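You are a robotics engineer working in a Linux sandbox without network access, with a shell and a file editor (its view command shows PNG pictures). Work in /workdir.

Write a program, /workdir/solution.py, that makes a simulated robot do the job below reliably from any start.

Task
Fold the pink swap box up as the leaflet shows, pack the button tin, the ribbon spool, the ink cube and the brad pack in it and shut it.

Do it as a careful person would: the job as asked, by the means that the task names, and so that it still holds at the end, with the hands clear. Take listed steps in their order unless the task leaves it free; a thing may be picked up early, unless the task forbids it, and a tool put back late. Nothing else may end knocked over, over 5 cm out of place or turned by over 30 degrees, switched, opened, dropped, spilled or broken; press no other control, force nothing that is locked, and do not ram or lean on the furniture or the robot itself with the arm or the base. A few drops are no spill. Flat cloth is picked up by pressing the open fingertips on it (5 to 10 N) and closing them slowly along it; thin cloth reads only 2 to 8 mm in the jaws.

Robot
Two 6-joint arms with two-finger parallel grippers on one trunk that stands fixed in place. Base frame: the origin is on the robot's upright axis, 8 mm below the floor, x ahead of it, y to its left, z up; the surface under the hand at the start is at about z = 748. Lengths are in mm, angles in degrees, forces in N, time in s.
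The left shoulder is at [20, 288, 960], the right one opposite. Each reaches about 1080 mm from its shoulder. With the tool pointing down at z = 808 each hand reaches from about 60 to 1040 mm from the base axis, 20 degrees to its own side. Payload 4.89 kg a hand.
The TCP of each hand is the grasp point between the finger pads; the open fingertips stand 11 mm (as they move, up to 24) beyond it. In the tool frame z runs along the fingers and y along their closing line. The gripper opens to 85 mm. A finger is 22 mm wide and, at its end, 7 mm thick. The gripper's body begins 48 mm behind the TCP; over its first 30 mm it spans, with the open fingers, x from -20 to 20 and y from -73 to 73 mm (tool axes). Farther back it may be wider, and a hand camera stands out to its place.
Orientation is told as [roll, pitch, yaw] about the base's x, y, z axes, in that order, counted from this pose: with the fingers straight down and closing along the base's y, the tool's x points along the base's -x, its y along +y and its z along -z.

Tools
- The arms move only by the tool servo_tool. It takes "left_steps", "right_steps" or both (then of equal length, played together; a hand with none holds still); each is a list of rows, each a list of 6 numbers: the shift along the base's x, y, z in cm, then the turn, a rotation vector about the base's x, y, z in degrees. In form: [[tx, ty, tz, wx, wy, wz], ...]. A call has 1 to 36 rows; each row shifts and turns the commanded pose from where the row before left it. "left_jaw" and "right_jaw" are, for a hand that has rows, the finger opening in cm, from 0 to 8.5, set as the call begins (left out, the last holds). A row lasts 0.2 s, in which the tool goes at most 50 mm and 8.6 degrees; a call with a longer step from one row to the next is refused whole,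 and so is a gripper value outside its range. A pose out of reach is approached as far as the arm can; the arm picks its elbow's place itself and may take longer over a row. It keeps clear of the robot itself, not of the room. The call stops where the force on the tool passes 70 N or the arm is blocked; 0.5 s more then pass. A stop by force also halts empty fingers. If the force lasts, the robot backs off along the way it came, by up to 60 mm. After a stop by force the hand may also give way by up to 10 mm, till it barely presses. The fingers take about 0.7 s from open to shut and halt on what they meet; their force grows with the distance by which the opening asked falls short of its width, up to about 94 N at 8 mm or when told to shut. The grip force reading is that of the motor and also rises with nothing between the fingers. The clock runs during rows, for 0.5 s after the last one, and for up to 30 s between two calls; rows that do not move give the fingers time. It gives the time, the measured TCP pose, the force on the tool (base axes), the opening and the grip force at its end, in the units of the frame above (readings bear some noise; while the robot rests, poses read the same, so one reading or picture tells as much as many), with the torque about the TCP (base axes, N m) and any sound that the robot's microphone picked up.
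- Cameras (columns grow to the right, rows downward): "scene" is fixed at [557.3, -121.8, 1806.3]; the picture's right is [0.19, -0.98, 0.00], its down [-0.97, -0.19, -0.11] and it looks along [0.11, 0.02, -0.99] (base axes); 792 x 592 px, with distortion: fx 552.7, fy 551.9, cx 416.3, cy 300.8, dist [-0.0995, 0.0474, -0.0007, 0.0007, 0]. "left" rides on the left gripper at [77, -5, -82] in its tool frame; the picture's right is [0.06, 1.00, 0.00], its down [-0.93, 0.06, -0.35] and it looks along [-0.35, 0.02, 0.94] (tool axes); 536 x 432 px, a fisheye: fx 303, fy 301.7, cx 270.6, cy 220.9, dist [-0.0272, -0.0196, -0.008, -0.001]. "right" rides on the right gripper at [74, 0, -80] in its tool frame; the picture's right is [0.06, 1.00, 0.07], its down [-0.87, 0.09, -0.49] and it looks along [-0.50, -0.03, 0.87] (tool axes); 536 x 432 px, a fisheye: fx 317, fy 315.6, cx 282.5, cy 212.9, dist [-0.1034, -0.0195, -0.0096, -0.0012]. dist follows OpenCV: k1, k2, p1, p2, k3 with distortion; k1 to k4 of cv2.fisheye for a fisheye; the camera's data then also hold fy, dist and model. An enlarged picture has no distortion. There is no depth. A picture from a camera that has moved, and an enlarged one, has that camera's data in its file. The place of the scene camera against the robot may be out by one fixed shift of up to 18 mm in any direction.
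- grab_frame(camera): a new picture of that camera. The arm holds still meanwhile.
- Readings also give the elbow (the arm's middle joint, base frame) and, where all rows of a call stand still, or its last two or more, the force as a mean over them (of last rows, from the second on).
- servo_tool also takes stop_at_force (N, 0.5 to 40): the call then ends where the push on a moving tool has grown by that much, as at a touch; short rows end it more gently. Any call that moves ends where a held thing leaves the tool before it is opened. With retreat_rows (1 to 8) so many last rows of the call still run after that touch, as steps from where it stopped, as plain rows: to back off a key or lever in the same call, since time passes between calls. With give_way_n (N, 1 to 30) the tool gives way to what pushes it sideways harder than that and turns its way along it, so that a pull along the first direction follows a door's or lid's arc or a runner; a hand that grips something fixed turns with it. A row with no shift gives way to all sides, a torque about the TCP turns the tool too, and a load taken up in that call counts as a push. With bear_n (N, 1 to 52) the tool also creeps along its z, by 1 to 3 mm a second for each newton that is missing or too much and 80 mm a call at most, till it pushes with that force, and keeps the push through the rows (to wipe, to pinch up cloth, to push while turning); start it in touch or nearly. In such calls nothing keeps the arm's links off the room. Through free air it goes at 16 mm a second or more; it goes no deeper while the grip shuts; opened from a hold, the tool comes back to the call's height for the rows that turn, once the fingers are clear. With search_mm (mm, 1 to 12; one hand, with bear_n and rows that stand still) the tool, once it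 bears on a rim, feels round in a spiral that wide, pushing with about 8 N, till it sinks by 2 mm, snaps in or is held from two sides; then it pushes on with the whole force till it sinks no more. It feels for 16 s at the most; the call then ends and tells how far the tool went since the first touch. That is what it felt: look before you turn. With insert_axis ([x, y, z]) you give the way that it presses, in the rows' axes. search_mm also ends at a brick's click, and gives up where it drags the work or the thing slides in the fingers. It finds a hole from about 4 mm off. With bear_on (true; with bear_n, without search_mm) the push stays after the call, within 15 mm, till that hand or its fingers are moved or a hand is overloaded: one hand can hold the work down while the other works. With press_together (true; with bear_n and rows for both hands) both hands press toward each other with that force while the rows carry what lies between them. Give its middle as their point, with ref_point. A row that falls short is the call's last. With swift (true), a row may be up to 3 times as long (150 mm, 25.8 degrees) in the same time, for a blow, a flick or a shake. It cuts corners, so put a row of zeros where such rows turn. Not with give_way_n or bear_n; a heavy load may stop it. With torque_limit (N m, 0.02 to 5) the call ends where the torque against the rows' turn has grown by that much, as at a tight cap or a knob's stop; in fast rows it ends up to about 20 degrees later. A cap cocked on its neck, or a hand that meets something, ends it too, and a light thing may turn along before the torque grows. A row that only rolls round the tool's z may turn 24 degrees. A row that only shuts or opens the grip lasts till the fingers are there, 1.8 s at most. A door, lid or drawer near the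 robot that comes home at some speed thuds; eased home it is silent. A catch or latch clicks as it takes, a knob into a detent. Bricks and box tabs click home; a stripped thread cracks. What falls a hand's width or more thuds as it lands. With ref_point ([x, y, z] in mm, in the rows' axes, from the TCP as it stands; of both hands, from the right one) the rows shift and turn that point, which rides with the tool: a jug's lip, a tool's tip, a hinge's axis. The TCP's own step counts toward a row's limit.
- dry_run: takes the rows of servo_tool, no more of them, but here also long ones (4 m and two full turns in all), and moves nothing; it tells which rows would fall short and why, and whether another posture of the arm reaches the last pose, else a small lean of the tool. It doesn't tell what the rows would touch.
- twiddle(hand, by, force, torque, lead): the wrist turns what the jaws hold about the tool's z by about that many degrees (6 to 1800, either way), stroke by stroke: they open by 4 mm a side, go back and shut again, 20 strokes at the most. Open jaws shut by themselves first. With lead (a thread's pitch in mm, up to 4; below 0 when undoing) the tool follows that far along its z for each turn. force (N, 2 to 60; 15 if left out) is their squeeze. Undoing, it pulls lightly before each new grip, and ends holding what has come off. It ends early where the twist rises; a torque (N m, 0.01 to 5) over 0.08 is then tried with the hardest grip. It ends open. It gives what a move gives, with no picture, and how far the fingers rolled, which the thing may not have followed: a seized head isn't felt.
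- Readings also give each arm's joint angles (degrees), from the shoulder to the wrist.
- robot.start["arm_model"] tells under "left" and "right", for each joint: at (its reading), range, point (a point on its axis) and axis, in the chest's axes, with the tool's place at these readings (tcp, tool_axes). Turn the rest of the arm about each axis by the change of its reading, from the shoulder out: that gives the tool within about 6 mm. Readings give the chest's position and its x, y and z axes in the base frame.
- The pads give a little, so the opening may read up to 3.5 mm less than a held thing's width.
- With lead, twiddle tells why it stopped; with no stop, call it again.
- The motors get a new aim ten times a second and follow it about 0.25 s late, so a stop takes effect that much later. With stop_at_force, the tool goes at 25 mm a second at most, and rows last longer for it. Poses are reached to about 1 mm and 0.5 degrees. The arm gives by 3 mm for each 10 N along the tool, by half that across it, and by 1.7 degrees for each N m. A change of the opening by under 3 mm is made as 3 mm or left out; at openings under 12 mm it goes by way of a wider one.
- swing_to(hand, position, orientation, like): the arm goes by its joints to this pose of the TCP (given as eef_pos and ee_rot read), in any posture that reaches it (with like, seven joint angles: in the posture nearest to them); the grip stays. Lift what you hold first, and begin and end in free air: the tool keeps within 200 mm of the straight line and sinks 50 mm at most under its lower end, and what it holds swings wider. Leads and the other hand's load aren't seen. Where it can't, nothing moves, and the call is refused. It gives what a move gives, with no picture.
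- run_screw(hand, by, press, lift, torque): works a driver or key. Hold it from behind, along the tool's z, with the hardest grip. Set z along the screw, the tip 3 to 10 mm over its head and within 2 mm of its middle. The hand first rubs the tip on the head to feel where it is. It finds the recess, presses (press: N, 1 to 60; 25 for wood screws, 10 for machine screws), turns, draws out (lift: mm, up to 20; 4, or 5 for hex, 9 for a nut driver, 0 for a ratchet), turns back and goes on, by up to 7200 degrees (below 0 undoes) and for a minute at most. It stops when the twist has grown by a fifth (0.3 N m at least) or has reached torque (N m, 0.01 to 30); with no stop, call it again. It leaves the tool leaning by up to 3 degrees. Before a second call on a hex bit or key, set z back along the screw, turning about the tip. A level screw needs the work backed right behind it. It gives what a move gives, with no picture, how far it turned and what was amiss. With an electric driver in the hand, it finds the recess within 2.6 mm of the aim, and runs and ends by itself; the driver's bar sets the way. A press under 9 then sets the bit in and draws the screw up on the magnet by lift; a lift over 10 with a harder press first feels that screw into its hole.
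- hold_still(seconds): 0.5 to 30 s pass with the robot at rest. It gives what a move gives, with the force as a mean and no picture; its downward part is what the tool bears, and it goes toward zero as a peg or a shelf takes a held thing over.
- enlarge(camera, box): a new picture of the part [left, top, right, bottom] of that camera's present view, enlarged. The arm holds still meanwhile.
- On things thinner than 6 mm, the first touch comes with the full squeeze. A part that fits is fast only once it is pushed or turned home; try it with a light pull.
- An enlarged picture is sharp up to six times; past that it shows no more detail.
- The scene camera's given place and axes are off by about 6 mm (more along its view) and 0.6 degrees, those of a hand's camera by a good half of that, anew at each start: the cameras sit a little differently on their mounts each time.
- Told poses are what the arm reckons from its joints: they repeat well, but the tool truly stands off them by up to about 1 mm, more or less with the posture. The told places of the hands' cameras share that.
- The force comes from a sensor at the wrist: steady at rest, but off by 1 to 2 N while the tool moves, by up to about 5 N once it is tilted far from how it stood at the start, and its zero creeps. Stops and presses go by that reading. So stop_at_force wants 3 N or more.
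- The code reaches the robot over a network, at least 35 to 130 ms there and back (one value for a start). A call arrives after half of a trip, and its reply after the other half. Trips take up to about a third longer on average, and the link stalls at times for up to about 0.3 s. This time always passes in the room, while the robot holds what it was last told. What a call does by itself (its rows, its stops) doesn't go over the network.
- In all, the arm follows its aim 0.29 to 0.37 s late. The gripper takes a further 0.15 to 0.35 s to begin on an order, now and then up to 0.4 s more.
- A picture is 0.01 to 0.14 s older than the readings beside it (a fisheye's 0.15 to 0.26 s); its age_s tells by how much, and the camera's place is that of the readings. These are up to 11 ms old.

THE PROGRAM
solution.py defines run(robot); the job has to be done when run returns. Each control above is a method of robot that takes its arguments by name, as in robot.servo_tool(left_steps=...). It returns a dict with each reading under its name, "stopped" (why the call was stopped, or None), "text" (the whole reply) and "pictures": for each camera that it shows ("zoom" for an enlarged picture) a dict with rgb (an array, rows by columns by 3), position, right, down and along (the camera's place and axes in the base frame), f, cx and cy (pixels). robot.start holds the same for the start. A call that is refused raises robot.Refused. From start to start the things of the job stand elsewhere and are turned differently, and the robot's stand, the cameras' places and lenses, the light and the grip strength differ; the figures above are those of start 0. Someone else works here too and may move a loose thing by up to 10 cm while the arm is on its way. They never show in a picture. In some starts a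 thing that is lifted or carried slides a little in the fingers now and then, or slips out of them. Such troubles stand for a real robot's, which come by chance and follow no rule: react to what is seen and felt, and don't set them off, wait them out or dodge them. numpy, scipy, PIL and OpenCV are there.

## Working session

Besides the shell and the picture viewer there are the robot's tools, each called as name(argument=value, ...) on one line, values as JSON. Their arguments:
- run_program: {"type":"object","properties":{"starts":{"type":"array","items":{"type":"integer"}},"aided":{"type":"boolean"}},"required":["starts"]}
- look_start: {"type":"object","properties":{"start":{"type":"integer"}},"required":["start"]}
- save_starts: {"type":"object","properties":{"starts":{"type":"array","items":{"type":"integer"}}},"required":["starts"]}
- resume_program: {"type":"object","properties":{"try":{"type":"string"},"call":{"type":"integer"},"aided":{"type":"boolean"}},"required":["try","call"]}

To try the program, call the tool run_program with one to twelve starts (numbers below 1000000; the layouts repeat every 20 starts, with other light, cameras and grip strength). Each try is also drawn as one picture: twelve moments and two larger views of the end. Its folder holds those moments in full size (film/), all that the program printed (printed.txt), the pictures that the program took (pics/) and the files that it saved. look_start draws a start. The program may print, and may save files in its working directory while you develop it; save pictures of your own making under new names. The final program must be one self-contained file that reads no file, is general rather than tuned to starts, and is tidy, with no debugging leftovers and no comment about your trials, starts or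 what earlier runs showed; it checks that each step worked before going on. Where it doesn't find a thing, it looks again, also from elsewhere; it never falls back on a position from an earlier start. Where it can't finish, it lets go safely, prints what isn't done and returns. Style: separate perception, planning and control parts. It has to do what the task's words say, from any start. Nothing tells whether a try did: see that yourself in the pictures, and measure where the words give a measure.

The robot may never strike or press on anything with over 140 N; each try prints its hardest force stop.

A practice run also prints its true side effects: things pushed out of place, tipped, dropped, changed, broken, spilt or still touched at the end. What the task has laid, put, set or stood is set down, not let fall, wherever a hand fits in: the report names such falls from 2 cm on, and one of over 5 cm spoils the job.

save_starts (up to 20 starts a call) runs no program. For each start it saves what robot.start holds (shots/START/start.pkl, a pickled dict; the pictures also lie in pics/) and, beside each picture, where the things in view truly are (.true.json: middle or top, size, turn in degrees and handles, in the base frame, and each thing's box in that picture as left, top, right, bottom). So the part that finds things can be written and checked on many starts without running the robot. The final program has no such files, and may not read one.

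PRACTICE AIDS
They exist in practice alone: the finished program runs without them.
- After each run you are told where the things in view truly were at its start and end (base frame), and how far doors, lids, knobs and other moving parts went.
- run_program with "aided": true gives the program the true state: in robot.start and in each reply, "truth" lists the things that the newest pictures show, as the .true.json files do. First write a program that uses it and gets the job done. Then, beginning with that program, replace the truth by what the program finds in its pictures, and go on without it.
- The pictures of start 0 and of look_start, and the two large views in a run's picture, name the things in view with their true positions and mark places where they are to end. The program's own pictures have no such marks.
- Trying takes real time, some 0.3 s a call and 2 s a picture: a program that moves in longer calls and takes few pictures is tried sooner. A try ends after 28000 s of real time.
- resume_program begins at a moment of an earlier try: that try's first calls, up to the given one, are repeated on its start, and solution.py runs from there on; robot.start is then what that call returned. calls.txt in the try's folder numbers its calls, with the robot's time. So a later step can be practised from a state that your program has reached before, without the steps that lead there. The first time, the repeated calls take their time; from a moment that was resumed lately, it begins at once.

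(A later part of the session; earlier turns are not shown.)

run_program(starts=[491,492,496,497,498,499,502,506,507,508])

```text
start 491: the program ran to its end; ended at 735 s after 409 calls; force stops 0; side effects: none; picture: runs/132_start491/film.png
truly, at the start (base frame, mm): pink swap box middle [519.0, -1.0, 741.0], turned -144.0 degrees; button tin middle [454.0, -421.0, 756.0], turned 32.0 degrees; pink swap box inside top [520.0, -3.0, 743.0], turned -144.0 degrees; ribbon spool middle [414.0, -314.0, 757.0], turned -10.0 degrees; ink cube middle [474.0, -344.0, 756.0], turned 52.0 degrees; brad pack middle [390.0, -367.0, 755.0], turned -16.0 degrees; supplies board middle [432.0, -366.0, 743.0], turned 52.0 degrees; pink swap box back wall middle [581.0, -88.0, 741.0], turned to -0.0 degrees (shut 90.0, open 0.0); pink swap box right back ear middle [486.0, -155.0, 741.0], turned to 0.0 degrees (shut 90.0, open 0.0); pink swap box left back ear middle [675.0, -20.0, 741.0], turned to 0.0 degrees (shut 90.0, open 0.0); pink swap box right side middle [424.0, -69.0, 741.0], turned to 0.0 degrees (shut 90.0, open 0.0); pink swap box left side middle [614.0, 67.0, 741.0], turned to 0.0 degrees (shut 90.0, open 0.0); pink swap box lid middle [640.0, -171.0, 741.0], turned to 0.0 degrees (shut 90.0, open 0.0); pink swap box front wall middle [457.0, 86.0, 741.0], turned to -0.0 degrees (shut 90.0, open 0.0); pink swap box right lid wing middle [556.0, -235.0, 741.0], turned to 0.0 degrees (shut 90.0, open 0.0); pink swap box left lid wing middle [728.0, -111.0, 741.0], turned to 0.0 degrees (shut 90.0, open 0.0)
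truly, at the end (base frame, mm): pink swap box middle [527.0, -3.0, 741.0], turned -115.0 degrees; button tin middle [515.0, 36.0, 752.0], turned 36.0 degrees; pink swap box inside top [529.0, -3.0, 743.0], turned -115.0 degrees; ribbon spool middle [576.0, 7.0, 753.0], turned 25.0 degrees; ink cube middle [486.0, -23.0, 752.0], turned 65.0 degrees; brad pack middle [543.0, -52.0, 752.0], turned -25.0 degrees; pink swap box wall top middle [456.0, 31.0, 791.0], turned to 91.0 degrees (shut 90.0, open 0.0); pink swap box right side middle [488.0, -85.0, 766.0], turned to 91.4 degrees (shut 90.0, open 0.0); pink swap box right lid wing middle [495.0, -82.0, 769.0], turned to 93.6 degrees (shut 90.0, open 0.0); pink swap box front wall middle [453.0, 32.0, 766.0], turned to 89.4 degrees (shut 90.0, open 0.0); pink swap box inner wall middle [459.0, 29.0, 767.0], turned to 88.2 degrees (shut 90.0, open 0.0); pink swap box lid flap middle [464.0, 27.0, 764.0], turned to 84.9 degrees (shut 90.0, open 0.0); pink swap box lid middle [533.0, -6.0, 788.0], turned to 94.8 degrees (shut 90.0, open 0.0); pink swap box left side middle [566.0, 80.0, 766.0], turned to 90.7 degrees (shut 90.0, open 0.0); pink swap box left lid wing middle [568.0, 73.0, 769.0], turned to 94.8 degrees (shut 90.0, open 0.0); pink swap box right back ear middle [571.0, -93.0, 766.0], turned to 89.5 degrees (shut 90.0, open 0.0)
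truly, parts that move: pink swap box back wall turns from 90 (shut) to 0 (open) degrees: -0 at the start, -0.2 to 90.3 on the way, 87.6 at the end; pink swap box right back ear turns from 90 (shut) to 0 (open) degrees: 0 at the start, -73.7 to 152.1 on the way, 89.5 at the end; pink swap box left back ear turns from 90 (shut) to 0 (open) degrees: 0 at the start, -73 to 148.7 on the way, 89.5 at the end; pink swap box right side turns from 90 (shut) to 0 (open) degrees: 0 at the start, 0 to 159.4 on the way, 91.4 at the end; pink swap box left side turns from 90 (shut) to 0 (open) degrees: 0 at the start, 0 to 159.2 on the way, 90.7 at the end; pink swap box lid turns from 90 (shut) to 0 (open) degrees: 0 at the start, 0 to 94.8 on the way, 94.8 at the end; pink swap box front wall turns from 90 (shut) to 0 (open) degrees: -0 at the start, -0 to 90.4 on the way, 89.4 at the end; pink swap box right lid wing turns from 90 (shut) to 0 (open) degrees: 0 at the start, 0 to 161.2 on the way, 93.6 at the end
 wall -90.0 626 used 626 start 45
The box is folded, packed and shut.

start 492: the program ran to its end; ended at 802 s after 442 calls; force stops 0; side effects: none; picture: runs/132_start492/film.png
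truly, at the start (base frame, mm): pink swap box middle [610.0, -37.0, 743.0], turned -87.0 degrees; button tin middle [682.0, -399.0, 756.0], turned -26.0 degrees; pink swap box inside top [612.0, -37.0, 744.0], turned -87.0 degrees; ribbon spool middle [803.0, -363.0, 757.0], turned 121.0 degrees; ink cube middle [704.0, -343.0, 757.0], turned -49.0 degrees; brad pack middle [735.0, -432.0, 756.0], turned -123.0 degrees; pink swap box left side middle [604.0, 80.0, 743.0], turned to 0.0 degrees (shut 90.0, open 0.0); pink swap box left back ear middle [710.0, 86.0, 743.0], turned to 0.0 degrees (shut 90.0, open 0.0); pink swap box left front ear middle [496.0, 73.0, 743.0], turned to -0.0 degrees (shut 90.0, open 0.0); pink swap box back wall middle [717.0, -31.0, 743.0], turned to -0.0 degrees (shut 90.0, open 0.0); pink swap box front wall middle [504.0, -43.0, 743.0], turned to -0.0 degrees (shut 90.0, open 0.0); pink swap box left lid wing middle [815.0, 82.0, 743.0], turned to 0.0 degrees (shut 90.0, open 0.0); pink swap box wall top middle [475.0, -44.0, 743.0], turned to -0.0 degrees (shut 90.0, open 0.0); pink swap box inner wall middle [448.0, -46.0, 743.0], turned to -0.0 degrees (shut 90.0, open 0.0); pink swap box lid middle [818.0, -25.0, 743.0], turned to 0.0 degrees (shut 90.0, open 0.0); pink swap box right side middle [617.0, -153.0, 743.0], turned to 0.0 degrees (shut 90.0, open 0.0)
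truly, at the end (base frame, mm): pink swap box middle [565.0, -102.0, 743.0], turned 78.0 degrees; button tin middle [584.0, -137.0, 753.0], turned 51.0 degrees; pink swap box inside top [563.0, -101.0, 744.0], turned 78.0 degrees; ribbon spool middle [520.0, -124.0, 755.0], turned 110.0 degrees; ink cube middle [595.0, -72.0, 754.0], turned -12.0 degrees; brad pack middle [532.0, -57.0, 753.0], turned 168.0 degrees; pink swap box right back ear middle [501.0, -23.0, 768.0], turned to 89.5 degrees (shut 90.0, open 0.0); pink swap box left back ear middle [475.0, -147.0, 768.0], turned to 89.5 degrees (shut 90.0, open 0.0); pink swap box left lid wing middle [542.0, -184.0, 771.0], turned to 96.9 degrees (shut 90.0, open 0.0); pink swap box left side middle [545.0, -191.0, 768.0], turned to 90.5 degrees (shut 90.0, open 0.0); pink swap box right lid wing middle [578.0, -17.0, 771.0], turned to 93.0 degrees (shut 90.0, open 0.0); pink swap box right side middle [584.0, -12.0, 768.0], turned to 90.0 degrees (shut 90.0, open 0.0); pink swap box back wall middle [484.0, -84.0, 768.0], turned to 87.6 degrees (shut 90.0, open 0.0); pink swap box lid middle [558.0, -100.0, 790.0], turned to 94.4 degrees (shut 90.0, open 0.0); pink swap box wall top middle [641.0, -118.0, 793.0], turned to 91.0 degrees (shut 90.0, open 0.0); pink swap box right front ear middle [654.0, -57.0, 768.0], turned to 89.6 degrees (shut 90.0, open 0.0)
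truly, parts that move: pink swap box left side turns from 90 (shut) to 0 (open) degrees: 0 at the start, 0 to 159.6 on the way, 90.5 at the end; pink swap box left back ear turns from 90 (shut) to 0 (open) degrees: 0 at the start, -74.4 to 148.9 on the way, 89.5 at the end; pink swap box left front ear turns from 90 (shut) to 0 (open) degrees: -0 at the start, -74.5 to 148.5 on the way, 89.6 at the end; pink swap box back wall turns from 90 (shut) to 0 (open) degrees: -0 at the start, -0.4 to 90.4 on the way, 87.6 at the end; pink swap box front wall turns from 90 (shut) to 0 (open) degrees: -0 at the start, -0 to 90.6 on the way, 89.4 at the end; pink swap box left lid wing turns from 90 (shut) to 0 (open) degrees: 0 at the start, 0 to 166.4 on the way, 96.9 at the end; pink swap box wall top turns from 90 (shut) to 0 (open) degrees: -0 at the start, -0.2 to 98.3 on the way, 91 at the end; pink swap box inner wall turns from 90 (shut) to 0 (open) degrees: -0 at the start, -0.7 to 115.2 on the way, 88.2 at the end
 wall -93.0 663 used 663 start 61
The box is folded, packed and shut.

start 496: the program ran to its end; ended at 762 s after 446 calls; force stops 1, the hardest at 70 N; side effects: none; picture: runs/132_start496/film.png
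truly, at the start (base frame, mm): pink swap box middle [544.0, -21.0, 746.0], turned 28.0 degrees; button tin middle [603.0, -308.0, 760.0], turned 95.0 degrees; pink swap box inside top [544.0, -20.0, 747.0], turned 28.0 degrees; ribbon spool middle [573.0, -399.0, 760.0], turned 170.0 degrees; ink cube middle [519.0, -333.0, 759.0], turned 42.0 degrees; brad pack middle [638.0, -360.0, 758.0], turned -157.0 degrees; pink swap box right side middle [647.0, 34.0, 746.0], turned to -0.0 degrees (shut 90.0, open 0.0); pink swap box right back ear middle [596.0, 128.0, 746.0], turned to 0.0 degrees (shut 90.0, open 0.0); pink swap box right front ear middle [698.0, -60.0, 746.0], turned to -0.0 degrees (shut 90.0, open 0.0); pink swap box back wall middle [493.0, 73.0, 746.0], turned to -0.0 degrees (shut 90.0, open 0.0); pink swap box front wall middle [595.0, -115.0, 746.0], turned to -0.0 degrees (shut 90.0, open 0.0); pink swap box right lid wing middle [537.0, 215.0, 746.0], turned to 0.0 degrees (shut 90.0, open 0.0); supplies board middle [598.0, -340.0, 747.0], turned -145.0 degrees; pink swap box wall top middle [609.0, -140.0, 746.0], turned to -0.0 degrees (shut 90.0, open 0.0); pink swap box inner wall middle [622.0, -165.0, 746.0], turned to 0.0 degrees (shut 90.0, open 0.0); pink swap box lid middle [445.0, 162.0, 746.0], turned to -0.0 degrees (shut 90.0, open 0.0)
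truly, at the end (base frame, mm): pink swap box middle [613.0, -34.0, 746.0], turned -34.0 degrees; button tin middle [573.0, -40.0, 757.0], turned 61.0 degrees; pink swap box inside top [613.0, -33.0, 747.0], turned -34.0 degrees; ribbon spool middle [608.0, 16.0, 758.0], turned 166.0 degrees; ink cube middle [626.0, -77.0, 756.0], turned 56.0 degrees; brad pack middle [663.0, -21.0, 756.0], turned -124.0 degrees; pink swap box wall top middle [569.0, -99.0, 796.0], turned to 90.2 degrees (shut 90.0, open 0.0); pink swap box left lid wing middle [544.0, 17.0, 773.0], turned to 94.8 degrees (shut 90.0, open 0.0); pink swap box front wall middle [567.0, -102.0, 771.0], turned to 89.4 degrees (shut 90.0, open 0.0); pink swap box left side middle [537.0, 17.0, 771.0], turned to 90.0 degrees (shut 90.0, open 0.0); pink swap box left back ear middle [603.0, 66.0, 771.0], turned to 89.5 degrees (shut 90.0, open 0.0); pink swap box inner wall middle [571.0, -96.0, 771.0], turned to 88.9 degrees (shut 90.0, open 0.0); pink swap box left front ear middle [517.0, -65.0, 771.0], turned to 89.6 degrees (shut 90.0, open 0.0); pink swap box lid flap middle [573.0, -92.0, 769.0], turned to 85.1 degrees (shut 90.0, open 0.0); pink swap box right front ear middle [621.0, -134.0, 771.0], turned to 89.6 degrees (shut 90.0, open 0.0); pink swap box lid middle [616.0, -28.0, 793.0], turned to 94.6 degrees (shut 90.0, open 0.0)
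truly, parts that move: pink swap box right side turns from 90 (shut) to 0 (open) degrees: -0 at the start, -0 to 159 on the way, 90 at the end; pink swap box right back ear turns from 90 (shut) to 0 (open) degrees: 0 at the start, -72.6 to 148.6 on the way, 89.5 at the end; pink swap box right front ear turns from 90 (shut) to 0 (open) degrees: -0 at the start, -72.6 to 147.9 on the way, 89.6 at the end; pink swap box back wall turns from 90 (shut) to 0 (open) degrees: -0 at the start, -1.4 to 90.3 on the way, 87.6 at the end; pink swap box front wall turns from 90 (shut) to 0 (open) degrees: -0 at the start, -0 to 90.5 on the way, 89.4 at the end; pink swap box right lid wing turns from 90 (shut) to 0 (open) degrees: 0 at the start, 0 to 160.6 on the way, 93.5 at the end; pink swap box wall top turns from 90 (shut) to 0 (open) degrees: -0 at the start, -0 to 98.3 on the way, 90.2 at the end; pink swap box inner wall turns from 90 (shut) to 0 (open) degrees: 0 at the start, 0 to 118.2 on the way, 88.9 at the end
 wall -96.5 619 used 619 start 27
The box is folded, packed and shut.

start 497: the program ran to its end; ended at 888 s after 503 calls; force stops 0; side effects: none; picture: runs/132_start497/film.png
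truly, at the start (base frame, mm): pink swap box middle [692.0, 353.0, 732.0], turned -30.0 degrees; button tin middle [935.0, 162.0, 746.0], turned 81.0 degrees; pink swap box inside top [693.0, 354.0, 733.0], turned -30.0 degrees; ribbon spool middle [813.0, 159.0, 746.0], turned -156.0 degrees; ink cube middle [865.0, 202.0, 745.0], turned -155.0 degrees; brad pack middle [885.0, 105.0, 745.0], turned 69.0 degrees; pink swap box left side middle [591.0, 411.0, 732.0], turned to 0.0 degrees (shut 90.0, open 0.0); pink swap box left back ear middle [644.0, 503.0, 732.0], turned to 0.0 degrees (shut 90.0, open 0.0); pink swap box left front ear middle [537.0, 318.0, 732.0], turned to -0.0 degrees (shut 90.0, open 0.0); pink swap box left lid wing middle [706.0, 589.0, 732.0], turned to 0.0 degrees (shut 90.0, open 0.0); pink swap box back wall middle [745.0, 445.0, 732.0], turned to -0.0 degrees (shut 90.0, open 0.0); pink swap box front wall middle [639.0, 260.0, 732.0], turned to -0.0 degrees (shut 90.0, open 0.0); pink swap box wall top middle [625.0, 236.0, 732.0], turned to -0.0 degrees (shut 90.0, open 0.0); pink swap box inner wall middle [611.0, 211.0, 732.0], turned to -0.0 degrees (shut 90.0, open 0.0); pink swap box lid middle [796.0, 533.0, 732.0], turned to 0.0 degrees (shut 90.0, open 0.0); pink swap box right side middle [793.0, 294.0, 732.0], turned to 0.0 degrees (shut 90.0, open 0.0)
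truly, at the end (base frame, mm): pink swap box middle [640.0, 307.0, 732.0], turned -31.0 degrees; button tin middle [604.0, 297.0, 743.0], turned 82.0 degrees; pink swap box inside top [641.0, 308.0, 733.0], turned -31.0 degrees; ribbon spool middle [633.0, 352.0, 743.0], turned -156.0 degrees; ink cube middle [657.0, 262.0, 742.0], turned -121.0 degrees; brad pack middle [688.0, 322.0, 743.0], turned 60.0 degrees; pink swap box wall top middle [600.0, 239.0, 781.0], turned to 93.7 degrees (shut 90.0, open 0.0); pink swap box left lid wing middle [569.0, 354.0, 760.0], turned to 97.4 degrees (shut 90.0, open 0.0); pink swap box left side middle [561.0, 354.0, 757.0], turned to 90.1 degrees (shut 90.0, open 0.0); pink swap box front wall middle [598.0, 237.0, 757.0], turned to 89.5 degrees (shut 90.0, open 0.0); pink swap box inner wall middle [602.0, 243.0, 757.0], turned to 85.4 degrees (shut 90.0, open 0.0); pink swap box right front ear middle [653.0, 208.0, 756.0], turned to 89.6 degrees (shut 90.0, open 0.0); pink swap box lid flap middle [604.0, 247.0, 756.0], turned to 85.6 degrees (shut 90.0, open 0.0); pink swap box left back ear middle [625.0, 407.0, 757.0], turned to 89.5 degrees (shut 90.0, open 0.0); pink swap box lid middle [643.0, 313.0, 779.0], turned to 94.1 degrees (shut 90.0, open 0.0); pink swap box right lid wing middle [716.0, 267.0, 760.0], turned to 92.5 degrees (shut 90.0, open 0.0)
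truly, parts that move: pink swap box left side turns from 90 (shut) to 0 (open) degrees: 0 at the start, 0 to 158.8 on the way, 90.1 at the end; pink swap box left back ear turns from 90 (shut) to 0 (open) degrees: 0 at the start, -71.8 to 152.8 on the way, 89.5 at the end; pink swap box left front ear turns from 90 (shut) to 0 (open) degrees: -0 at the start, -71.8 to 150.2 on the way, 89.6 at the end; pink swap box left lid wing turns from 90 (shut) to 0 (open) degrees: 0 at the start, 0 to 167 on the way, 97.4 at the end; pink swap box back wall turns from 90 (shut) to 0 (open) degrees: -0 at the start, -0.2 to 90.5 on the way, 87.6 at the end; pink swap box front wall turns from 90 (shut) to 0 (open) degrees: -0 at the start, -0 to 90.5 on the way, 89.5 at the end; pink swap box wall top turns from 90 (shut) to 0 (open) degrees: -0 at the start, -0 to 98.2 on the way, 93.7 at the end; pink swap box inner wall turns from 90 (shut) to 0 (open) degrees: -0 at the start, -0.2 to 110.6 on the way, 85.4 at the end
 wall -44.5 771 used 771 start 182
 blocked pack ink cube t=748 the fingers closed on nothing
The box is folded, packed and shut.

start 498: the program ran to its end; ended at 818 s after 448 calls; force stops 0; side effects: none; picture: runs/132_start498/film.png
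truly, at the start (base frame, mm): pink swap box middle [780.0, 248.0, 733.0], turned 151.0 degrees; button tin middle [872.0, -94.0, 748.0], turned -65.0 degrees; pink swap box inside top [779.0, 246.0, 735.0], turned 151.0 degrees; ribbon spool middle [911.0, -198.0, 748.0], turned 164.0 degrees; ink cube middle [844.0, -146.0, 748.0], turned -33.0 degrees; brad pack middle [969.0, -108.0, 747.0], turned -52.0 degrees; pink swap box right side middle [677.0, 304.0, 733.0], turned to 0.0 degrees (shut 90.0, open 0.0); pink swap box right front ear middle [729.0, 398.0, 733.0], turned to -0.0 degrees (shut 90.0, open 0.0); pink swap box right back ear middle [626.0, 210.0, 733.0], turned to 0.0 degrees (shut 90.0, open 0.0); pink swap box lid flap middle [633.0, -20.0, 733.0], turned to 0.0 degrees (shut 90.0, open 0.0); pink swap box front wall middle [831.0, 341.0, 733.0], turned to -0.0 degrees (shut 90.0, open 0.0); pink swap box back wall middle [728.0, 154.0, 733.0], turned to -0.0 degrees (shut 90.0, open 0.0); pink swap box wall top middle [845.0, 366.0, 733.0], turned to -0.0 degrees (shut 90.0, open 0.0); pink swap box right lid wing middle [585.0, 113.0, 733.0], turned to 0.0 degrees (shut 90.0, open 0.0); pink swap box inner wall middle [858.0, 391.0, 733.0], turned to -0.0 degrees (shut 90.0, open 0.0); pink swap box lid middle [679.0, 65.0, 733.0], turned to 0.0 degrees (shut 90.0, open 0.0)
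truly, at the end (base frame, mm): pink swap box middle [697.0, 104.0, 733.0], turned 166.0 degrees; button tin middle [731.0, 124.0, 744.0], turned -49.0 degrees; pink swap box inside top [697.0, 103.0, 735.0], turned 166.0 degrees; ribbon spool middle [716.0, 61.0, 745.0], turned 151.0 degrees; ink cube middle [667.0, 136.0, 744.0], turned -14.0 degrees; brad pack middle [651.0, 75.0, 744.0], turned -105.0 degrees; pink swap box right back ear middle [617.0, 43.0, 758.0], turned to 89.5 degrees (shut 90.0, open 0.0); pink swap box back wall middle [677.0, 24.0, 759.0], turned to 87.6 degrees (shut 90.0, open 0.0); pink swap box right side middle [609.0, 126.0, 759.0], turned to 91.3 degrees (shut 90.0, open 0.0); pink swap box right lid wing middle [613.0, 120.0, 761.0], turned to 94.4 degrees (shut 90.0, open 0.0); pink swap box wall top middle [716.0, 181.0, 784.0], turned to 84.6 degrees (shut 90.0, open 0.0); pink swap box lid middle [695.0, 97.0, 781.0], turned to 94.3 degrees (shut 90.0, open 0.0); pink swap box left back ear middle [739.0, 13.0, 758.0], turned to 89.5 degrees (shut 90.0, open 0.0); pink swap box inner wall middle [715.0, 177.0, 760.0], turned to 94.6 degrees (shut 90.0, open 0.0); pink swap box front wall middle [717.0, 184.0, 759.0], turned to 89.5 degrees (shut 90.0, open 0.0); pink swap box lid flap middle [714.0, 172.0, 758.0], turned to 85.4 degrees (shut 90.0, open 0.0)
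truly, parts that move: pink swap box right side turns from 90 (shut) to 0 (open) degrees: 0 at the start, 0 to 159.9 on the way, 91.3 at the end; pink swap box right front ear turns from 90 (shut) to 0 (open) degrees: -0 at the start, -75.4 to 149.8 on the way, 89.6 at the end; pink swap box right back ear turns from 90 (shut) to 0 (open) degrees: 0 at the start, -75.4 to 150.9 on the way, 89.5 at the end; pink swap box lid flap turns from 90 (shut) to 0 (open) degrees: 0 at the start, -1.5 to 117.2 on the way, 85.4 at the end; pink swap box front wall turns from 90 (shut) to 0 (open) degrees: -0 at the start, -0.1 to 90.5 on the way, 89.5 at the end; pink swap box back wall turns from 90 (shut) to 0 (open) degrees: -0 at the start, -1.7 to 90.5 on the way, 87.6 at the end; pink swap box wall top turns from 90 (shut) to 0 (open) degrees: -0 at the start, -0 to 98.8 on the way, 84.6 at the end; pink swap box right lid wing turns from 90 (shut) to 0 (open) degrees: 0 at the start, 0 to 164.4 on the way, 94.4 at the end
 wall -50.0 985 used 985 start 378
The box is folded, packed and shut.

start 499: the program ran to its end; ended at 797 s after 435 calls; force stops 0; side effects: none; picture: runs/132_start499/film.png
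truly, at the start (base frame, mm): pink swap box middle [649.0, -106.0, 739.0], turned -126.0 degrees; button tin middle [628.0, -379.0, 753.0], turned -168.0 degrees; pink swap box inside top [650.0, -107.0, 740.0], turned -126.0 degrees; ribbon spool middle [592.0, -507.0, 754.0], turned 149.0 degrees; ink cube middle [546.0, -399.0, 753.0], turned -147.0 degrees; brad pack middle [689.0, -419.0, 752.0], turned 103.0 degrees; pink swap box wall top middle [540.0, -27.0, 739.0], turned to -0.0 degrees (shut 90.0, open 0.0); pink swap box front wall middle [563.0, -43.0, 739.0], turned to -0.0 degrees (shut 90.0, open 0.0); pink swap box inner wall middle [517.0, -11.0, 739.0], turned to -0.0 degrees (shut 90.0, open 0.0); pink swap box left front ear middle [630.0, 51.0, 739.0], turned to -0.0 degrees (shut 90.0, open 0.0); supplies board middle [624.0, -423.0, 740.0], turned -156.0 degrees; pink swap box right front ear middle [494.0, -137.0, 739.0], turned to -0.0 degrees (shut 90.0, open 0.0); pink swap box left side middle [717.0, -12.0, 739.0], turned to 0.0 degrees (shut 90.0, open 0.0); pink swap box right side middle [581.0, -201.0, 739.0], turned to 0.0 degrees (shut 90.0, open 0.0); pink swap box back wall middle [736.0, -169.0, 739.0], turned to -0.0 degrees (shut 90.0, open 0.0); pink swap box left back ear middle [803.0, -74.0, 739.0], turned to 0.0 degrees (shut 90.0, open 0.0)
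truly, at the end (base frame, mm): pink swap box middle [601.0, -84.0, 739.0], turned -127.0 degrees; button tin middle [597.0, -44.0, 750.0], turned -175.0 degrees; pink swap box inside top [602.0, -85.0, 740.0], turned -127.0 degrees; ribbon spool middle [647.0, -84.0, 751.0], turned 142.0 degrees; ink cube middle [561.0, -100.0, 750.0], turned -128.0 degrees; brad pack middle [607.0, -137.0, 749.0], turned 143.0 degrees; pink swap box wall top middle [538.0, -37.0, 789.0], turned to 93.1 degrees (shut 90.0, open 0.0); pink swap box right side middle [546.0, -157.0, 764.0], turned to 90.6 degrees (shut 90.0, open 0.0); pink swap box right lid wing middle [553.0, -155.0, 766.0], turned to 94.2 degrees (shut 90.0, open 0.0); pink swap box front wall middle [535.0, -35.0, 764.0], turned to 89.4 degrees (shut 90.0, open 0.0); pink swap box inner wall middle [541.0, -39.0, 764.0], turned to 86.0 degrees (shut 90.0, open 0.0); pink swap box lid flap middle [545.0, -42.0, 762.0], turned to 84.9 degrees (shut 90.0, open 0.0); pink swap box lid middle [606.0, -88.0, 785.0], turned to 94.8 degrees (shut 90.0, open 0.0); pink swap box right back ear middle [626.0, -182.0, 763.0], turned to 89.5 degrees (shut 90.0, open 0.0); pink swap box left side middle [656.0, -11.0, 764.0], turned to 90.6 degrees (shut 90.0, open 0.0); pink swap box left lid wing middle [656.0, -19.0, 766.0], turned to 94.9 degrees (shut 90.0, open 0.0)
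truly, parts that move: pink swap box wall top turns from 90 (shut) to 0 (open) degrees: -0 at the start, -0 to 98.3 on the way, 93.1 at the end; pink swap box front wall turns from 90 (shut) to 0 (open) degrees: -0 at the start, -0 to 90.5 on the way, 89.4 at the end; pink swap box inner wall turns from 90 (shut) to 0 (open) degrees: -0 at the start, -0 to 115.9 on the way, 86 at the end; pink swap box left front ear turns from 90 (shut) to 0 (open) degrees: -0 at the start, -74.3 to 148.8 on the way, 89.6 at the end; pink swap box right front ear turns from 90 (shut) to 0 (open) degrees: -0 at the start, -76.9 to 149.1 on the way, 89.6 at the end; pink swap box left side turns from 90 (shut) to 0 (open) degrees: 0 at the start, 0 to 159.6 on the way, 90.6 at the end; pink swap box right side turns from 90 (shut) to 0 (open) degrees: 0 at the start, 0 to 160.4 on the way, 90.6 at the end; pink swap box back wall turns from 90 (shut) to 0 (open) degrees: -0 at the start, -0.3 to 90.5 on the way, 87.7 at the end
 wall -96.5 673 used 673 start 82
The box is folded, packed and shut.

start 502: the program ran to its end; ended at 908 s after 499 calls; force stops 0; side effects: none; picture: runs/132_start502/film.png
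truly, at the start (base frame, mm): pink swap box middle [619.0, 73.0, 750.0], turned -22.0 degrees; button tin middle [644.0, -370.0, 765.0], turned 70.0 degrees; pink swap box inside top [620.0, 75.0, 752.0], turned -22.0 degrees; ribbon spool middle [596.0, -256.0, 764.0], turned -110.0 degrees; ink cube middle [679.0, -313.0, 765.0], turned 156.0 degrees; brad pack middle [579.0, -330.0, 764.0], turned -95.0 degrees; pink swap box left side middle [511.0, 117.0, 750.0], turned to 0.0 degrees (shut 90.0, open 0.0); pink swap box left back ear middle [551.0, 215.0, 750.0], turned to 0.0 degrees (shut 90.0, open 0.0); pink swap box back wall middle [659.0, 172.0, 750.0], turned to -0.0 degrees (shut 90.0, open 0.0); pink swap box front wall middle [579.0, -26.0, 750.0], turned to -0.0 degrees (shut 90.0, open 0.0); pink swap box left front ear middle [470.0, 18.0, 750.0], turned to -0.0 degrees (shut 90.0, open 0.0); pink swap box left lid wing middle [601.0, 309.0, 750.0], turned to 0.0 degrees (shut 90.0, open 0.0); pink swap box lid middle [698.0, 266.0, 750.0], turned to 0.0 degrees (shut 90.0, open 0.0); pink swap box right side middle [727.0, 29.0, 750.0], turned to 0.0 degrees (shut 90.0, open 0.0); pink swap box right back ear middle [767.0, 127.0, 750.0], turned to 0.0 degrees (shut 90.0, open 0.0); pink swap box wall top middle [568.0, -52.0, 750.0], turned to -0.0 degrees (shut 90.0, open 0.0)
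truly, at the end (base frame, mm): pink swap box middle [632.0, 74.0, 750.0], turned -38.0 degrees; button tin middle [592.0, 71.0, 762.0], turned 93.0 degrees; pink swap box inside top [633.0, 75.0, 752.0], turned -38.0 degrees; ribbon spool middle [630.0, 122.0, 761.0], turned -118.0 degrees; ink cube middle [641.0, 29.0, 762.0], turned 142.0 degrees; brad pack middle [684.0, 80.0, 760.0], turned -128.0 degrees; pink swap box wall top middle [583.0, 12.0, 800.0], turned to 91.5 degrees (shut 90.0, open 0.0); pink swap box left lid wing middle [567.0, 130.0, 778.0], turned to 95.5 degrees (shut 90.0, open 0.0); pink swap box left side middle [560.0, 130.0, 775.0], turned to 91.3 degrees (shut 90.0, open 0.0); pink swap box front wall middle [581.0, 9.0, 775.0], turned to 89.4 degrees (shut 90.0, open 0.0); pink swap box inner wall middle [586.0, 15.0, 775.0], turned to 87.7 degrees (shut 90.0, open 0.0); pink swap box lid flap middle [589.0, 19.0, 774.0], turned to 85.3 degrees (shut 90.0, open 0.0); pink swap box left back ear middle [631.0, 175.0, 775.0], turned to 89.5 degrees (shut 90.0, open 0.0); pink swap box left front ear middle [535.0, 50.0, 775.0], turned to 89.6 degrees (shut 90.0, open 0.0); pink swap box lid middle [636.0, 80.0, 797.0], turned to 94.4 degrees (shut 90.0, open 0.0); pink swap box back wall middle [683.0, 139.0, 775.0], turned to 87.6 degrees (shut 90.0, open 0.0)
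truly, parts that move: pink swap box left side turns from 90 (shut) to 0 (open) degrees: 0 at the start, 0 to 159.7 on the way, 91.3 at the end; pink swap box left back ear turns from 90 (shut) to 0 (open) degrees: 0 at the start, -74.7 to 150 on the way, 89.5 at the end; pink swap box back wall turns from 90 (shut) to 0 (open) degrees: -0 at the start, -0.5 to 90.5 on the way, 87.6 at the end; pink swap box front wall turns from 90 (shut) to 0 (open) degrees: -0 at the start, -0 to 90.5 on the way, 89.4 at the end; pink swap box left front ear turns from 90 (shut) to 0 (open) degrees: -0 at the start, -74.7 to 153.5 on the way, 89.6 at the end; pink swap box left lid wing turns from 90 (shut) to 0 (open) degrees: 0 at the start, 0 to 166.3 on the way, 95.5 at the end; pink swap box lid turns from 90 (shut) to 0 (open) degrees: 0 at the start, 0 to 94.4 on the way, 94.4 at the end; pink swap box right side turns from 90 (shut) to 0 (open) degrees: 0 at the start, 0 to 158.4 on the way, 91.4 at the end
 wall -90.0 633 used 633 start -13
 blocked pack ink cube t=737 the fingers closed on nothing
The box is folded, packed and shut.

start 506: the program ran to its end; ended at 820 s after 446 calls; force stops 0; side effects: none; picture: runs/132_start506/film.png
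truly, at the start (base frame, mm): pink swap box middle [611.0, -58.0, 740.0], turned -109.0 degrees; button tin middle [693.0, -408.0, 753.0], turned -71.0 degrees; pink swap box inside top [612.0, -59.0, 741.0], turned -109.0 degrees; ribbon spool middle [616.0, -286.0, 753.0], turned 48.0 degrees; ink cube middle [628.0, -364.0, 754.0], turned 37.0 degrees; brad pack middle [698.0, -310.0, 752.0], turned -52.0 degrees; pink swap box front wall middle [510.0, -24.0, 740.0], turned to -0.0 degrees (shut 90.0, open 0.0); pink swap box left front ear middle [547.0, 87.0, 740.0], turned to -0.0 degrees (shut 90.0, open 0.0); pink swap box wall top middle [483.0, -14.0, 740.0], turned to -0.0 degrees (shut 90.0, open 0.0); pink swap box left side middle [649.0, 52.0, 740.0], turned to 0.0 degrees (shut 90.0, open 0.0); pink swap box inner wall middle [457.0, -5.0, 740.0], turned to -0.0 degrees (shut 90.0, open 0.0); supplies board middle [661.0, -345.0, 741.0], turned -104.0 degrees; pink swap box right front ear middle [471.0, -133.0, 740.0], turned to -0.0 degrees (shut 90.0, open 0.0); pink swap box right side middle [573.0, -169.0, 740.0], turned to 0.0 degrees (shut 90.0, open 0.0); pink swap box back wall middle [712.0, -93.0, 740.0], turned to -0.0 degrees (shut 90.0, open 0.0); pink swap box left back ear middle [749.0, 17.0, 740.0], turned to 0.0 degrees (shut 90.0, open 0.0)
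truly, at the end (base frame, mm): pink swap box middle [574.0, -47.0, 740.0], turned -49.0 degrees; button tin middle [536.0, -43.0, 750.0], turned -59.0 degrees; pink swap box inside top [575.0, -46.0, 741.0], turned -49.0 degrees; ribbon spool middle [581.0, 1.0, 751.0], turned 59.0 degrees; ink cube middle [574.0, -94.0, 751.0], turned 41.0 degrees; brad pack middle [624.0, -50.0, 750.0], turned -139.0 degrees; pink swap box wall top middle [515.0, -99.0, 790.0], turned to 88.1 degrees (shut 90.0, open 0.0); pink swap box left lid wing middle [521.0, 20.0, 767.0], turned to 95.8 degrees (shut 90.0, open 0.0); pink swap box left side middle [514.0, 21.0, 765.0], turned to 91.0 degrees (shut 90.0, open 0.0); pink swap box front wall middle [512.0, -101.0, 765.0], turned to 89.4 degrees (shut 90.0, open 0.0); pink swap box right front ear middle [556.0, -145.0, 764.0], turned to 89.6 degrees (shut 90.0, open 0.0); pink swap box inner wall middle [518.0, -96.0, 765.0], turned to 91.0 degrees (shut 90.0, open 0.0); pink swap box lid flap middle [521.0, -93.0, 763.0], turned to 85.1 degrees (shut 90.0, open 0.0); pink swap box left back ear middle [591.0, 52.0, 764.0], turned to 89.5 degrees (shut 90.0, open 0.0); pink swap box lid middle [579.0, -42.0, 786.0], turned to 94.7 degrees (shut 90.0, open 0.0); pink swap box back wall middle [636.0, 7.0, 765.0], turned to 87.7 degrees (shut 90.0, open 0.0)
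truly, parts that move: pink swap box front wall turns from 90 (shut) to 0 (open) degrees: -0 at the start, -0 to 90.5 on the way, 89.4 at the end; pink swap box left front ear turns from 90 (shut) to 0 (open) degrees: -0 at the start, -73.3 to 149.9 on the way, 89.6 at the end; pink swap box wall top turns from 90 (shut) to 0 (open) degrees: -0 at the start, -0 to 98.6 on the way, 88.1 at the end; pink swap box left side turns from 90 (shut) to 0 (open) degrees: 0 at the start, 0 to 159.3 on the way, 91 at the end; pink swap box inner wall turns from 90 (shut) to 0 (open) degrees: -0 at the start, -0 to 114.2 on the way, 91 at the end; pink swap box right front ear turns from 90 (shut) to 0 (open) degrees: -0 at the start, -74.5 to 152.3 on the way, 89.6 at the end; pink swap box right side turns from 90 (shut) to 0 (open) degrees: 0 at the start, 0 to 159.6 on the way, 91.4 at the end; pink swap box back wall turns from 90 (shut) to 0 (open) degrees: -0 at the start, -0.5 to 90.5 on the way, 87.7 at the end
 wall -92.5 618 used 618 start 87
The box is folded, packed and shut.

start 507: the program ran to its end; ended at 848 s after 434 calls; force stops 0; side effects: none; picture: runs/132_start507/film.png
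truly, at the start (base frame, mm): pink swap box middle [679.0, -21.0, 731.0], turned -33.0 degrees; button tin middle [634.0, -370.0, 745.0], turned -161.0 degrees; pink swap box inside top [680.0, -19.0, 733.0], turned -33.0 degrees; ribbon spool middle [752.0, -381.0, 745.0], turned -21.0 degrees; ink cube middle [744.0, -321.0, 745.0], turned -60.0 degrees; brad pack middle [690.0, -459.0, 745.0], turned -147.0 degrees; pink swap box left side middle [582.0, 43.0, 731.0], turned to 0.0 degrees (shut 90.0, open 0.0); pink swap box left front ear middle [523.0, -47.0, 731.0], turned to -0.0 degrees (shut 90.0, open 0.0); pink swap box left back ear middle [640.0, 132.0, 731.0], turned to 0.0 degrees (shut 90.0, open 0.0); pink swap box front wall middle [621.0, -110.0, 731.0], turned to -0.0 degrees (shut 90.0, open 0.0); pink swap box wall top middle [605.0, -134.0, 731.0], turned to -0.0 degrees (shut 90.0, open 0.0); pink swap box inner wall middle [590.0, -157.0, 731.0], turned to -0.0 degrees (shut 90.0, open 0.0); pink swap box back wall middle [738.0, 69.0, 731.0], turned to -0.0 degrees (shut 90.0, open 0.0); pink swap box right side middle [777.0, -85.0, 731.0], turned to 0.0 degrees (shut 90.0, open 0.0); pink swap box left lid wing middle [707.0, 214.0, 731.0], turned to 0.0 degrees (shut 90.0, open 0.0); pink swap box right front ear middle [718.0, -174.0, 731.0], turned to -0.0 degrees (shut 90.0, open 0.0)
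truly, at the end (base frame, mm): pink swap box middle [685.0, -16.0, 731.0], turned -35.0 degrees; button tin middle [645.0, -21.0, 742.0], turned -168.0 degrees; pink swap box inside top [686.0, -14.0, 733.0], turned -35.0 degrees; ribbon spool middle [680.0, 31.0, 742.0], turned -26.0 degrees; ink cube middle [695.0, -62.0, 743.0], turned -36.0 degrees; brad pack middle [733.0, -11.0, 742.0], turned -126.0 degrees; pink swap box wall top middle [639.0, -80.0, 782.0], turned to 88.1 degrees (shut 90.0, open 0.0); pink swap box left lid wing middle [618.0, 37.0, 759.0], turned to 95.3 degrees (shut 90.0, open 0.0); pink swap box left side middle [610.0, 37.0, 757.0], turned to 90.4 degrees (shut 90.0, open 0.0); pink swap box front wall middle [637.0, -82.0, 757.0], turned to 89.4 degrees (shut 90.0, open 0.0); pink swap box inner wall middle [641.0, -77.0, 757.0], turned to 91.0 degrees (shut 90.0, open 0.0); pink swap box left front ear middle [589.0, -44.0, 756.0], turned to 89.6 degrees (shut 90.0, open 0.0); pink swap box left back ear middle [679.0, 85.0, 756.0], turned to 89.5 degrees (shut 90.0, open 0.0); pink swap box lid flap middle [644.0, -73.0, 755.0], turned to 85.2 degrees (shut 90.0, open 0.0); pink swap box lid middle [689.0, -10.0, 779.0], turned to 94.5 degrees (shut 90.0, open 0.0); pink swap box back wall middle [733.0, 52.0, 757.0], turned to 87.6 degrees (shut 90.0, open 0.0)
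truly, parts that move: pink swap box left side turns from 90 (shut) to 0 (open) degrees: 0 at the start, 0 to 159.7 on the way, 90.4 at the end; pink swap box left front ear turns from 90 (shut) to 0 (open) degrees: -0 at the start, -74.7 to 148.3 on the way, 89.6 at the end; pink swap box left back ear turns from 90 (shut) to 0 (open) degrees: 0 at the start, -74.7 to 153 on the way, 89.5 at the end; pink swap box front wall turns from 90 (shut) to 0 (open) degrees: -0 at the start, -0 to 90.5 on the way, 89.4 at the end; pink swap box wall top turns from 90 (shut) to 0 (open) degrees: -0 at the start, -0 to 98.3 on the way, 88.1 at the end; pink swap box inner wall turns from 90 (shut) to 0 (open) degrees: -0 at the start, -0 to 118 on the way, 91 at the end; pink swap box back wall turns from 90 (shut) to 0 (open) degrees: -0 at the start, -0.1 to 90.5 on the way, 87.6 at the end; pink swap box right side turns from 90 (shut) to 0 (open) degrees: 0 at the start, 0 to 158.9 on the way, 90.4 at the end
 wall -88.5 700 used 700 start 125
The box is folded, packed and shut.

start 508: the program ran to its end; ended at 822 s after 464 calls; force stops 0; side effects: none; picture: runs/132_start508/film.png
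truly, at the start (base frame, mm): pink swap box middle [593.0, -113.0, 751.0], turned -109.0 degrees; button tin middle [682.0, -403.0, 765.0], turned 18.0 degrees; pink swap box inside top [595.0, -114.0, 752.0], turned -109.0 degrees; ribbon spool middle [644.0, -327.0, 765.0], turned -37.0 degrees; ink cube middle [577.0, -334.0, 765.0], turned 96.0 degrees; brad pack middle [583.0, -442.0, 763.0], turned 3.0 degrees; pink swap box left side middle [631.0, -3.0, 751.0], turned to 0.0 degrees (shut 90.0, open 0.0); pink swap box left front ear middle [529.0, 32.0, 751.0], turned to -0.0 degrees (shut 90.0, open 0.0); pink swap box left back ear middle [731.0, -38.0, 751.0], turned to 0.0 degrees (shut 90.0, open 0.0); pink swap box front wall middle [492.0, -79.0, 751.0], turned to -0.0 degrees (shut 90.0, open 0.0); pink swap box back wall middle [694.0, -148.0, 751.0], turned to -0.0 degrees (shut 90.0, open 0.0); pink swap box wall top middle [465.0, -69.0, 751.0], turned to -0.0 degrees (shut 90.0, open 0.0); pink swap box inner wall middle [439.0, -60.0, 751.0], turned to -0.0 degrees (shut 90.0, open 0.0); pink swap box left lid wing middle [828.0, -82.0, 751.0], turned to 0.0 degrees (shut 90.0, open 0.0); supplies board middle [630.0, -384.0, 752.0], turned 93.0 degrees; pink swap box lid middle [790.0, -181.0, 751.0], turned to 0.0 degrees (shut 90.0, open 0.0)
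truly, at the end (base frame, mm): pink swap box middle [587.0, -103.0, 751.0], turned -48.0 degrees; button tin middle [547.0, -99.0, 762.0], turned -3.0 degrees; pink swap box inside top [588.0, -102.0, 752.0], turned -48.0 degrees; ribbon spool middle [594.0, -55.0, 762.0], turned -25.0 degrees; ink cube middle [589.0, -149.0, 762.0], turned 132.0 degrees; brad pack middle [638.0, -104.0, 761.0], turned 42.0 degrees; pink swap box wall top middle [528.0, -156.0, 801.0], turned to 92.7 degrees (shut 90.0, open 0.0); pink swap box left lid wing middle [534.0, -37.0, 778.0], turned to 95.0 degrees (shut 90.0, open 0.0); pink swap box left side middle [526.0, -35.0, 776.0], turned to 90.4 degrees (shut 90.0, open 0.0); pink swap box front wall middle [526.0, -158.0, 776.0], turned to 89.4 degrees (shut 90.0, open 0.0); pink swap box inner wall middle [531.0, -153.0, 776.0], turned to 86.5 degrees (shut 90.0, open 0.0); pink swap box left back ear middle [603.0, -4.0, 776.0], turned to 89.5 degrees (shut 90.0, open 0.0); pink swap box lid flap middle [535.0, -150.0, 773.0], turned to 84.9 degrees (shut 90.0, open 0.0); pink swap box left front ear middle [487.0, -109.0, 776.0], turned to 89.6 degrees (shut 90.0, open 0.0); pink swap box lid middle [592.0, -99.0, 797.0], turned to 94.8 degrees (shut 90.0, open 0.0); pink swap box back wall middle [649.0, -48.0, 776.0], turned to 87.7 degrees (shut 90.0, open 0.0)
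truly, parts that move: pink swap box left side turns from 90 (shut) to 0 (open) degrees: 0 at the start, 0 to 159.4 on the way, 90.4 at the end; pink swap box left front ear turns from 90 (shut) to 0 (open) degrees: -0 at the start, -73.7 to 148.8 on the way, 89.6 at the end; pink swap box left back ear turns from 90 (shut) to 0 (open) degrees: 0 at the start, -73.7 to 150.4 on the way, 89.5 at the end; pink swap box front wall turns from 90 (shut) to 0 (open) degrees: -0 at the start, -0 to 90.5 on the way, 89.4 at the end; pink swap box back wall turns from 90 (shut) to 0 (open) degrees: -0 at the start, -0.7 to 90.5 on the way, 87.7 at the end; pink swap box wall top turns from 90 (shut) to 0 (open) degrees: -0 at the start, -0 to 98.6 on the way, 92.7 at the end; pink swap box inner wall turns from 90 (shut) to 0 (open) degrees: -0 at the start, -0 to 113.2 on the way, 86.5 at the end; pink swap box left lid wing turns from 90 (shut) to 0 (open) degrees: 0 at the start, 0 to 163.9 on the way, 95 at the end
 wall -85.5 723 used 723 start 110
 blocked pack button tin t=592 the fingers met something on their way down to the button tin
The box is folded, packed and shut.
```

```bash
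cd /workdir && ls runs/132_start496 && cat runs/132_start496/printed.txt && grep -n -i -E "stop|force|70" runs/132_start496/calls.txt | grep -v -i "stop_at" | head -20; head -5 runs/132_start496/calls.txt; wc -l runs/132_start496/calls.txt
```

```text
calls.txt
film
film.png
pics
printed.txt
solution.py
 wall -96.5 619 used 619 start 27
The box is folded, packed and shut.
70:70 116.7 s servo_tool
141:141 270.5 s servo_tool
142:142 270.6 s enlarge
143:143 270.7 s enlarge
144:144 270.8 s enlarge
170:170 308.2 s servo_tool
270:270 488.1 s servo_tool
314:314 570.5 s servo_tool
370:370 649.9 s servo_tool
406:406 700.5 s servo_tool
407:407 701.7 s servo_tool
408:408 703.4 s servo_tool
409:409 707.4 s servo_tool
410:410 707.4 s grab_frame
411:411 707.5 s grab_frame
412:412 708.8 s servo_tool
1 3.1 s servo_tool
2 3.2 s enlarge
3 3.3 s enlarge
4 3.4 s enlarge
5 6.0 s servo_tool
446 runs/132_start496/calls.txt
```

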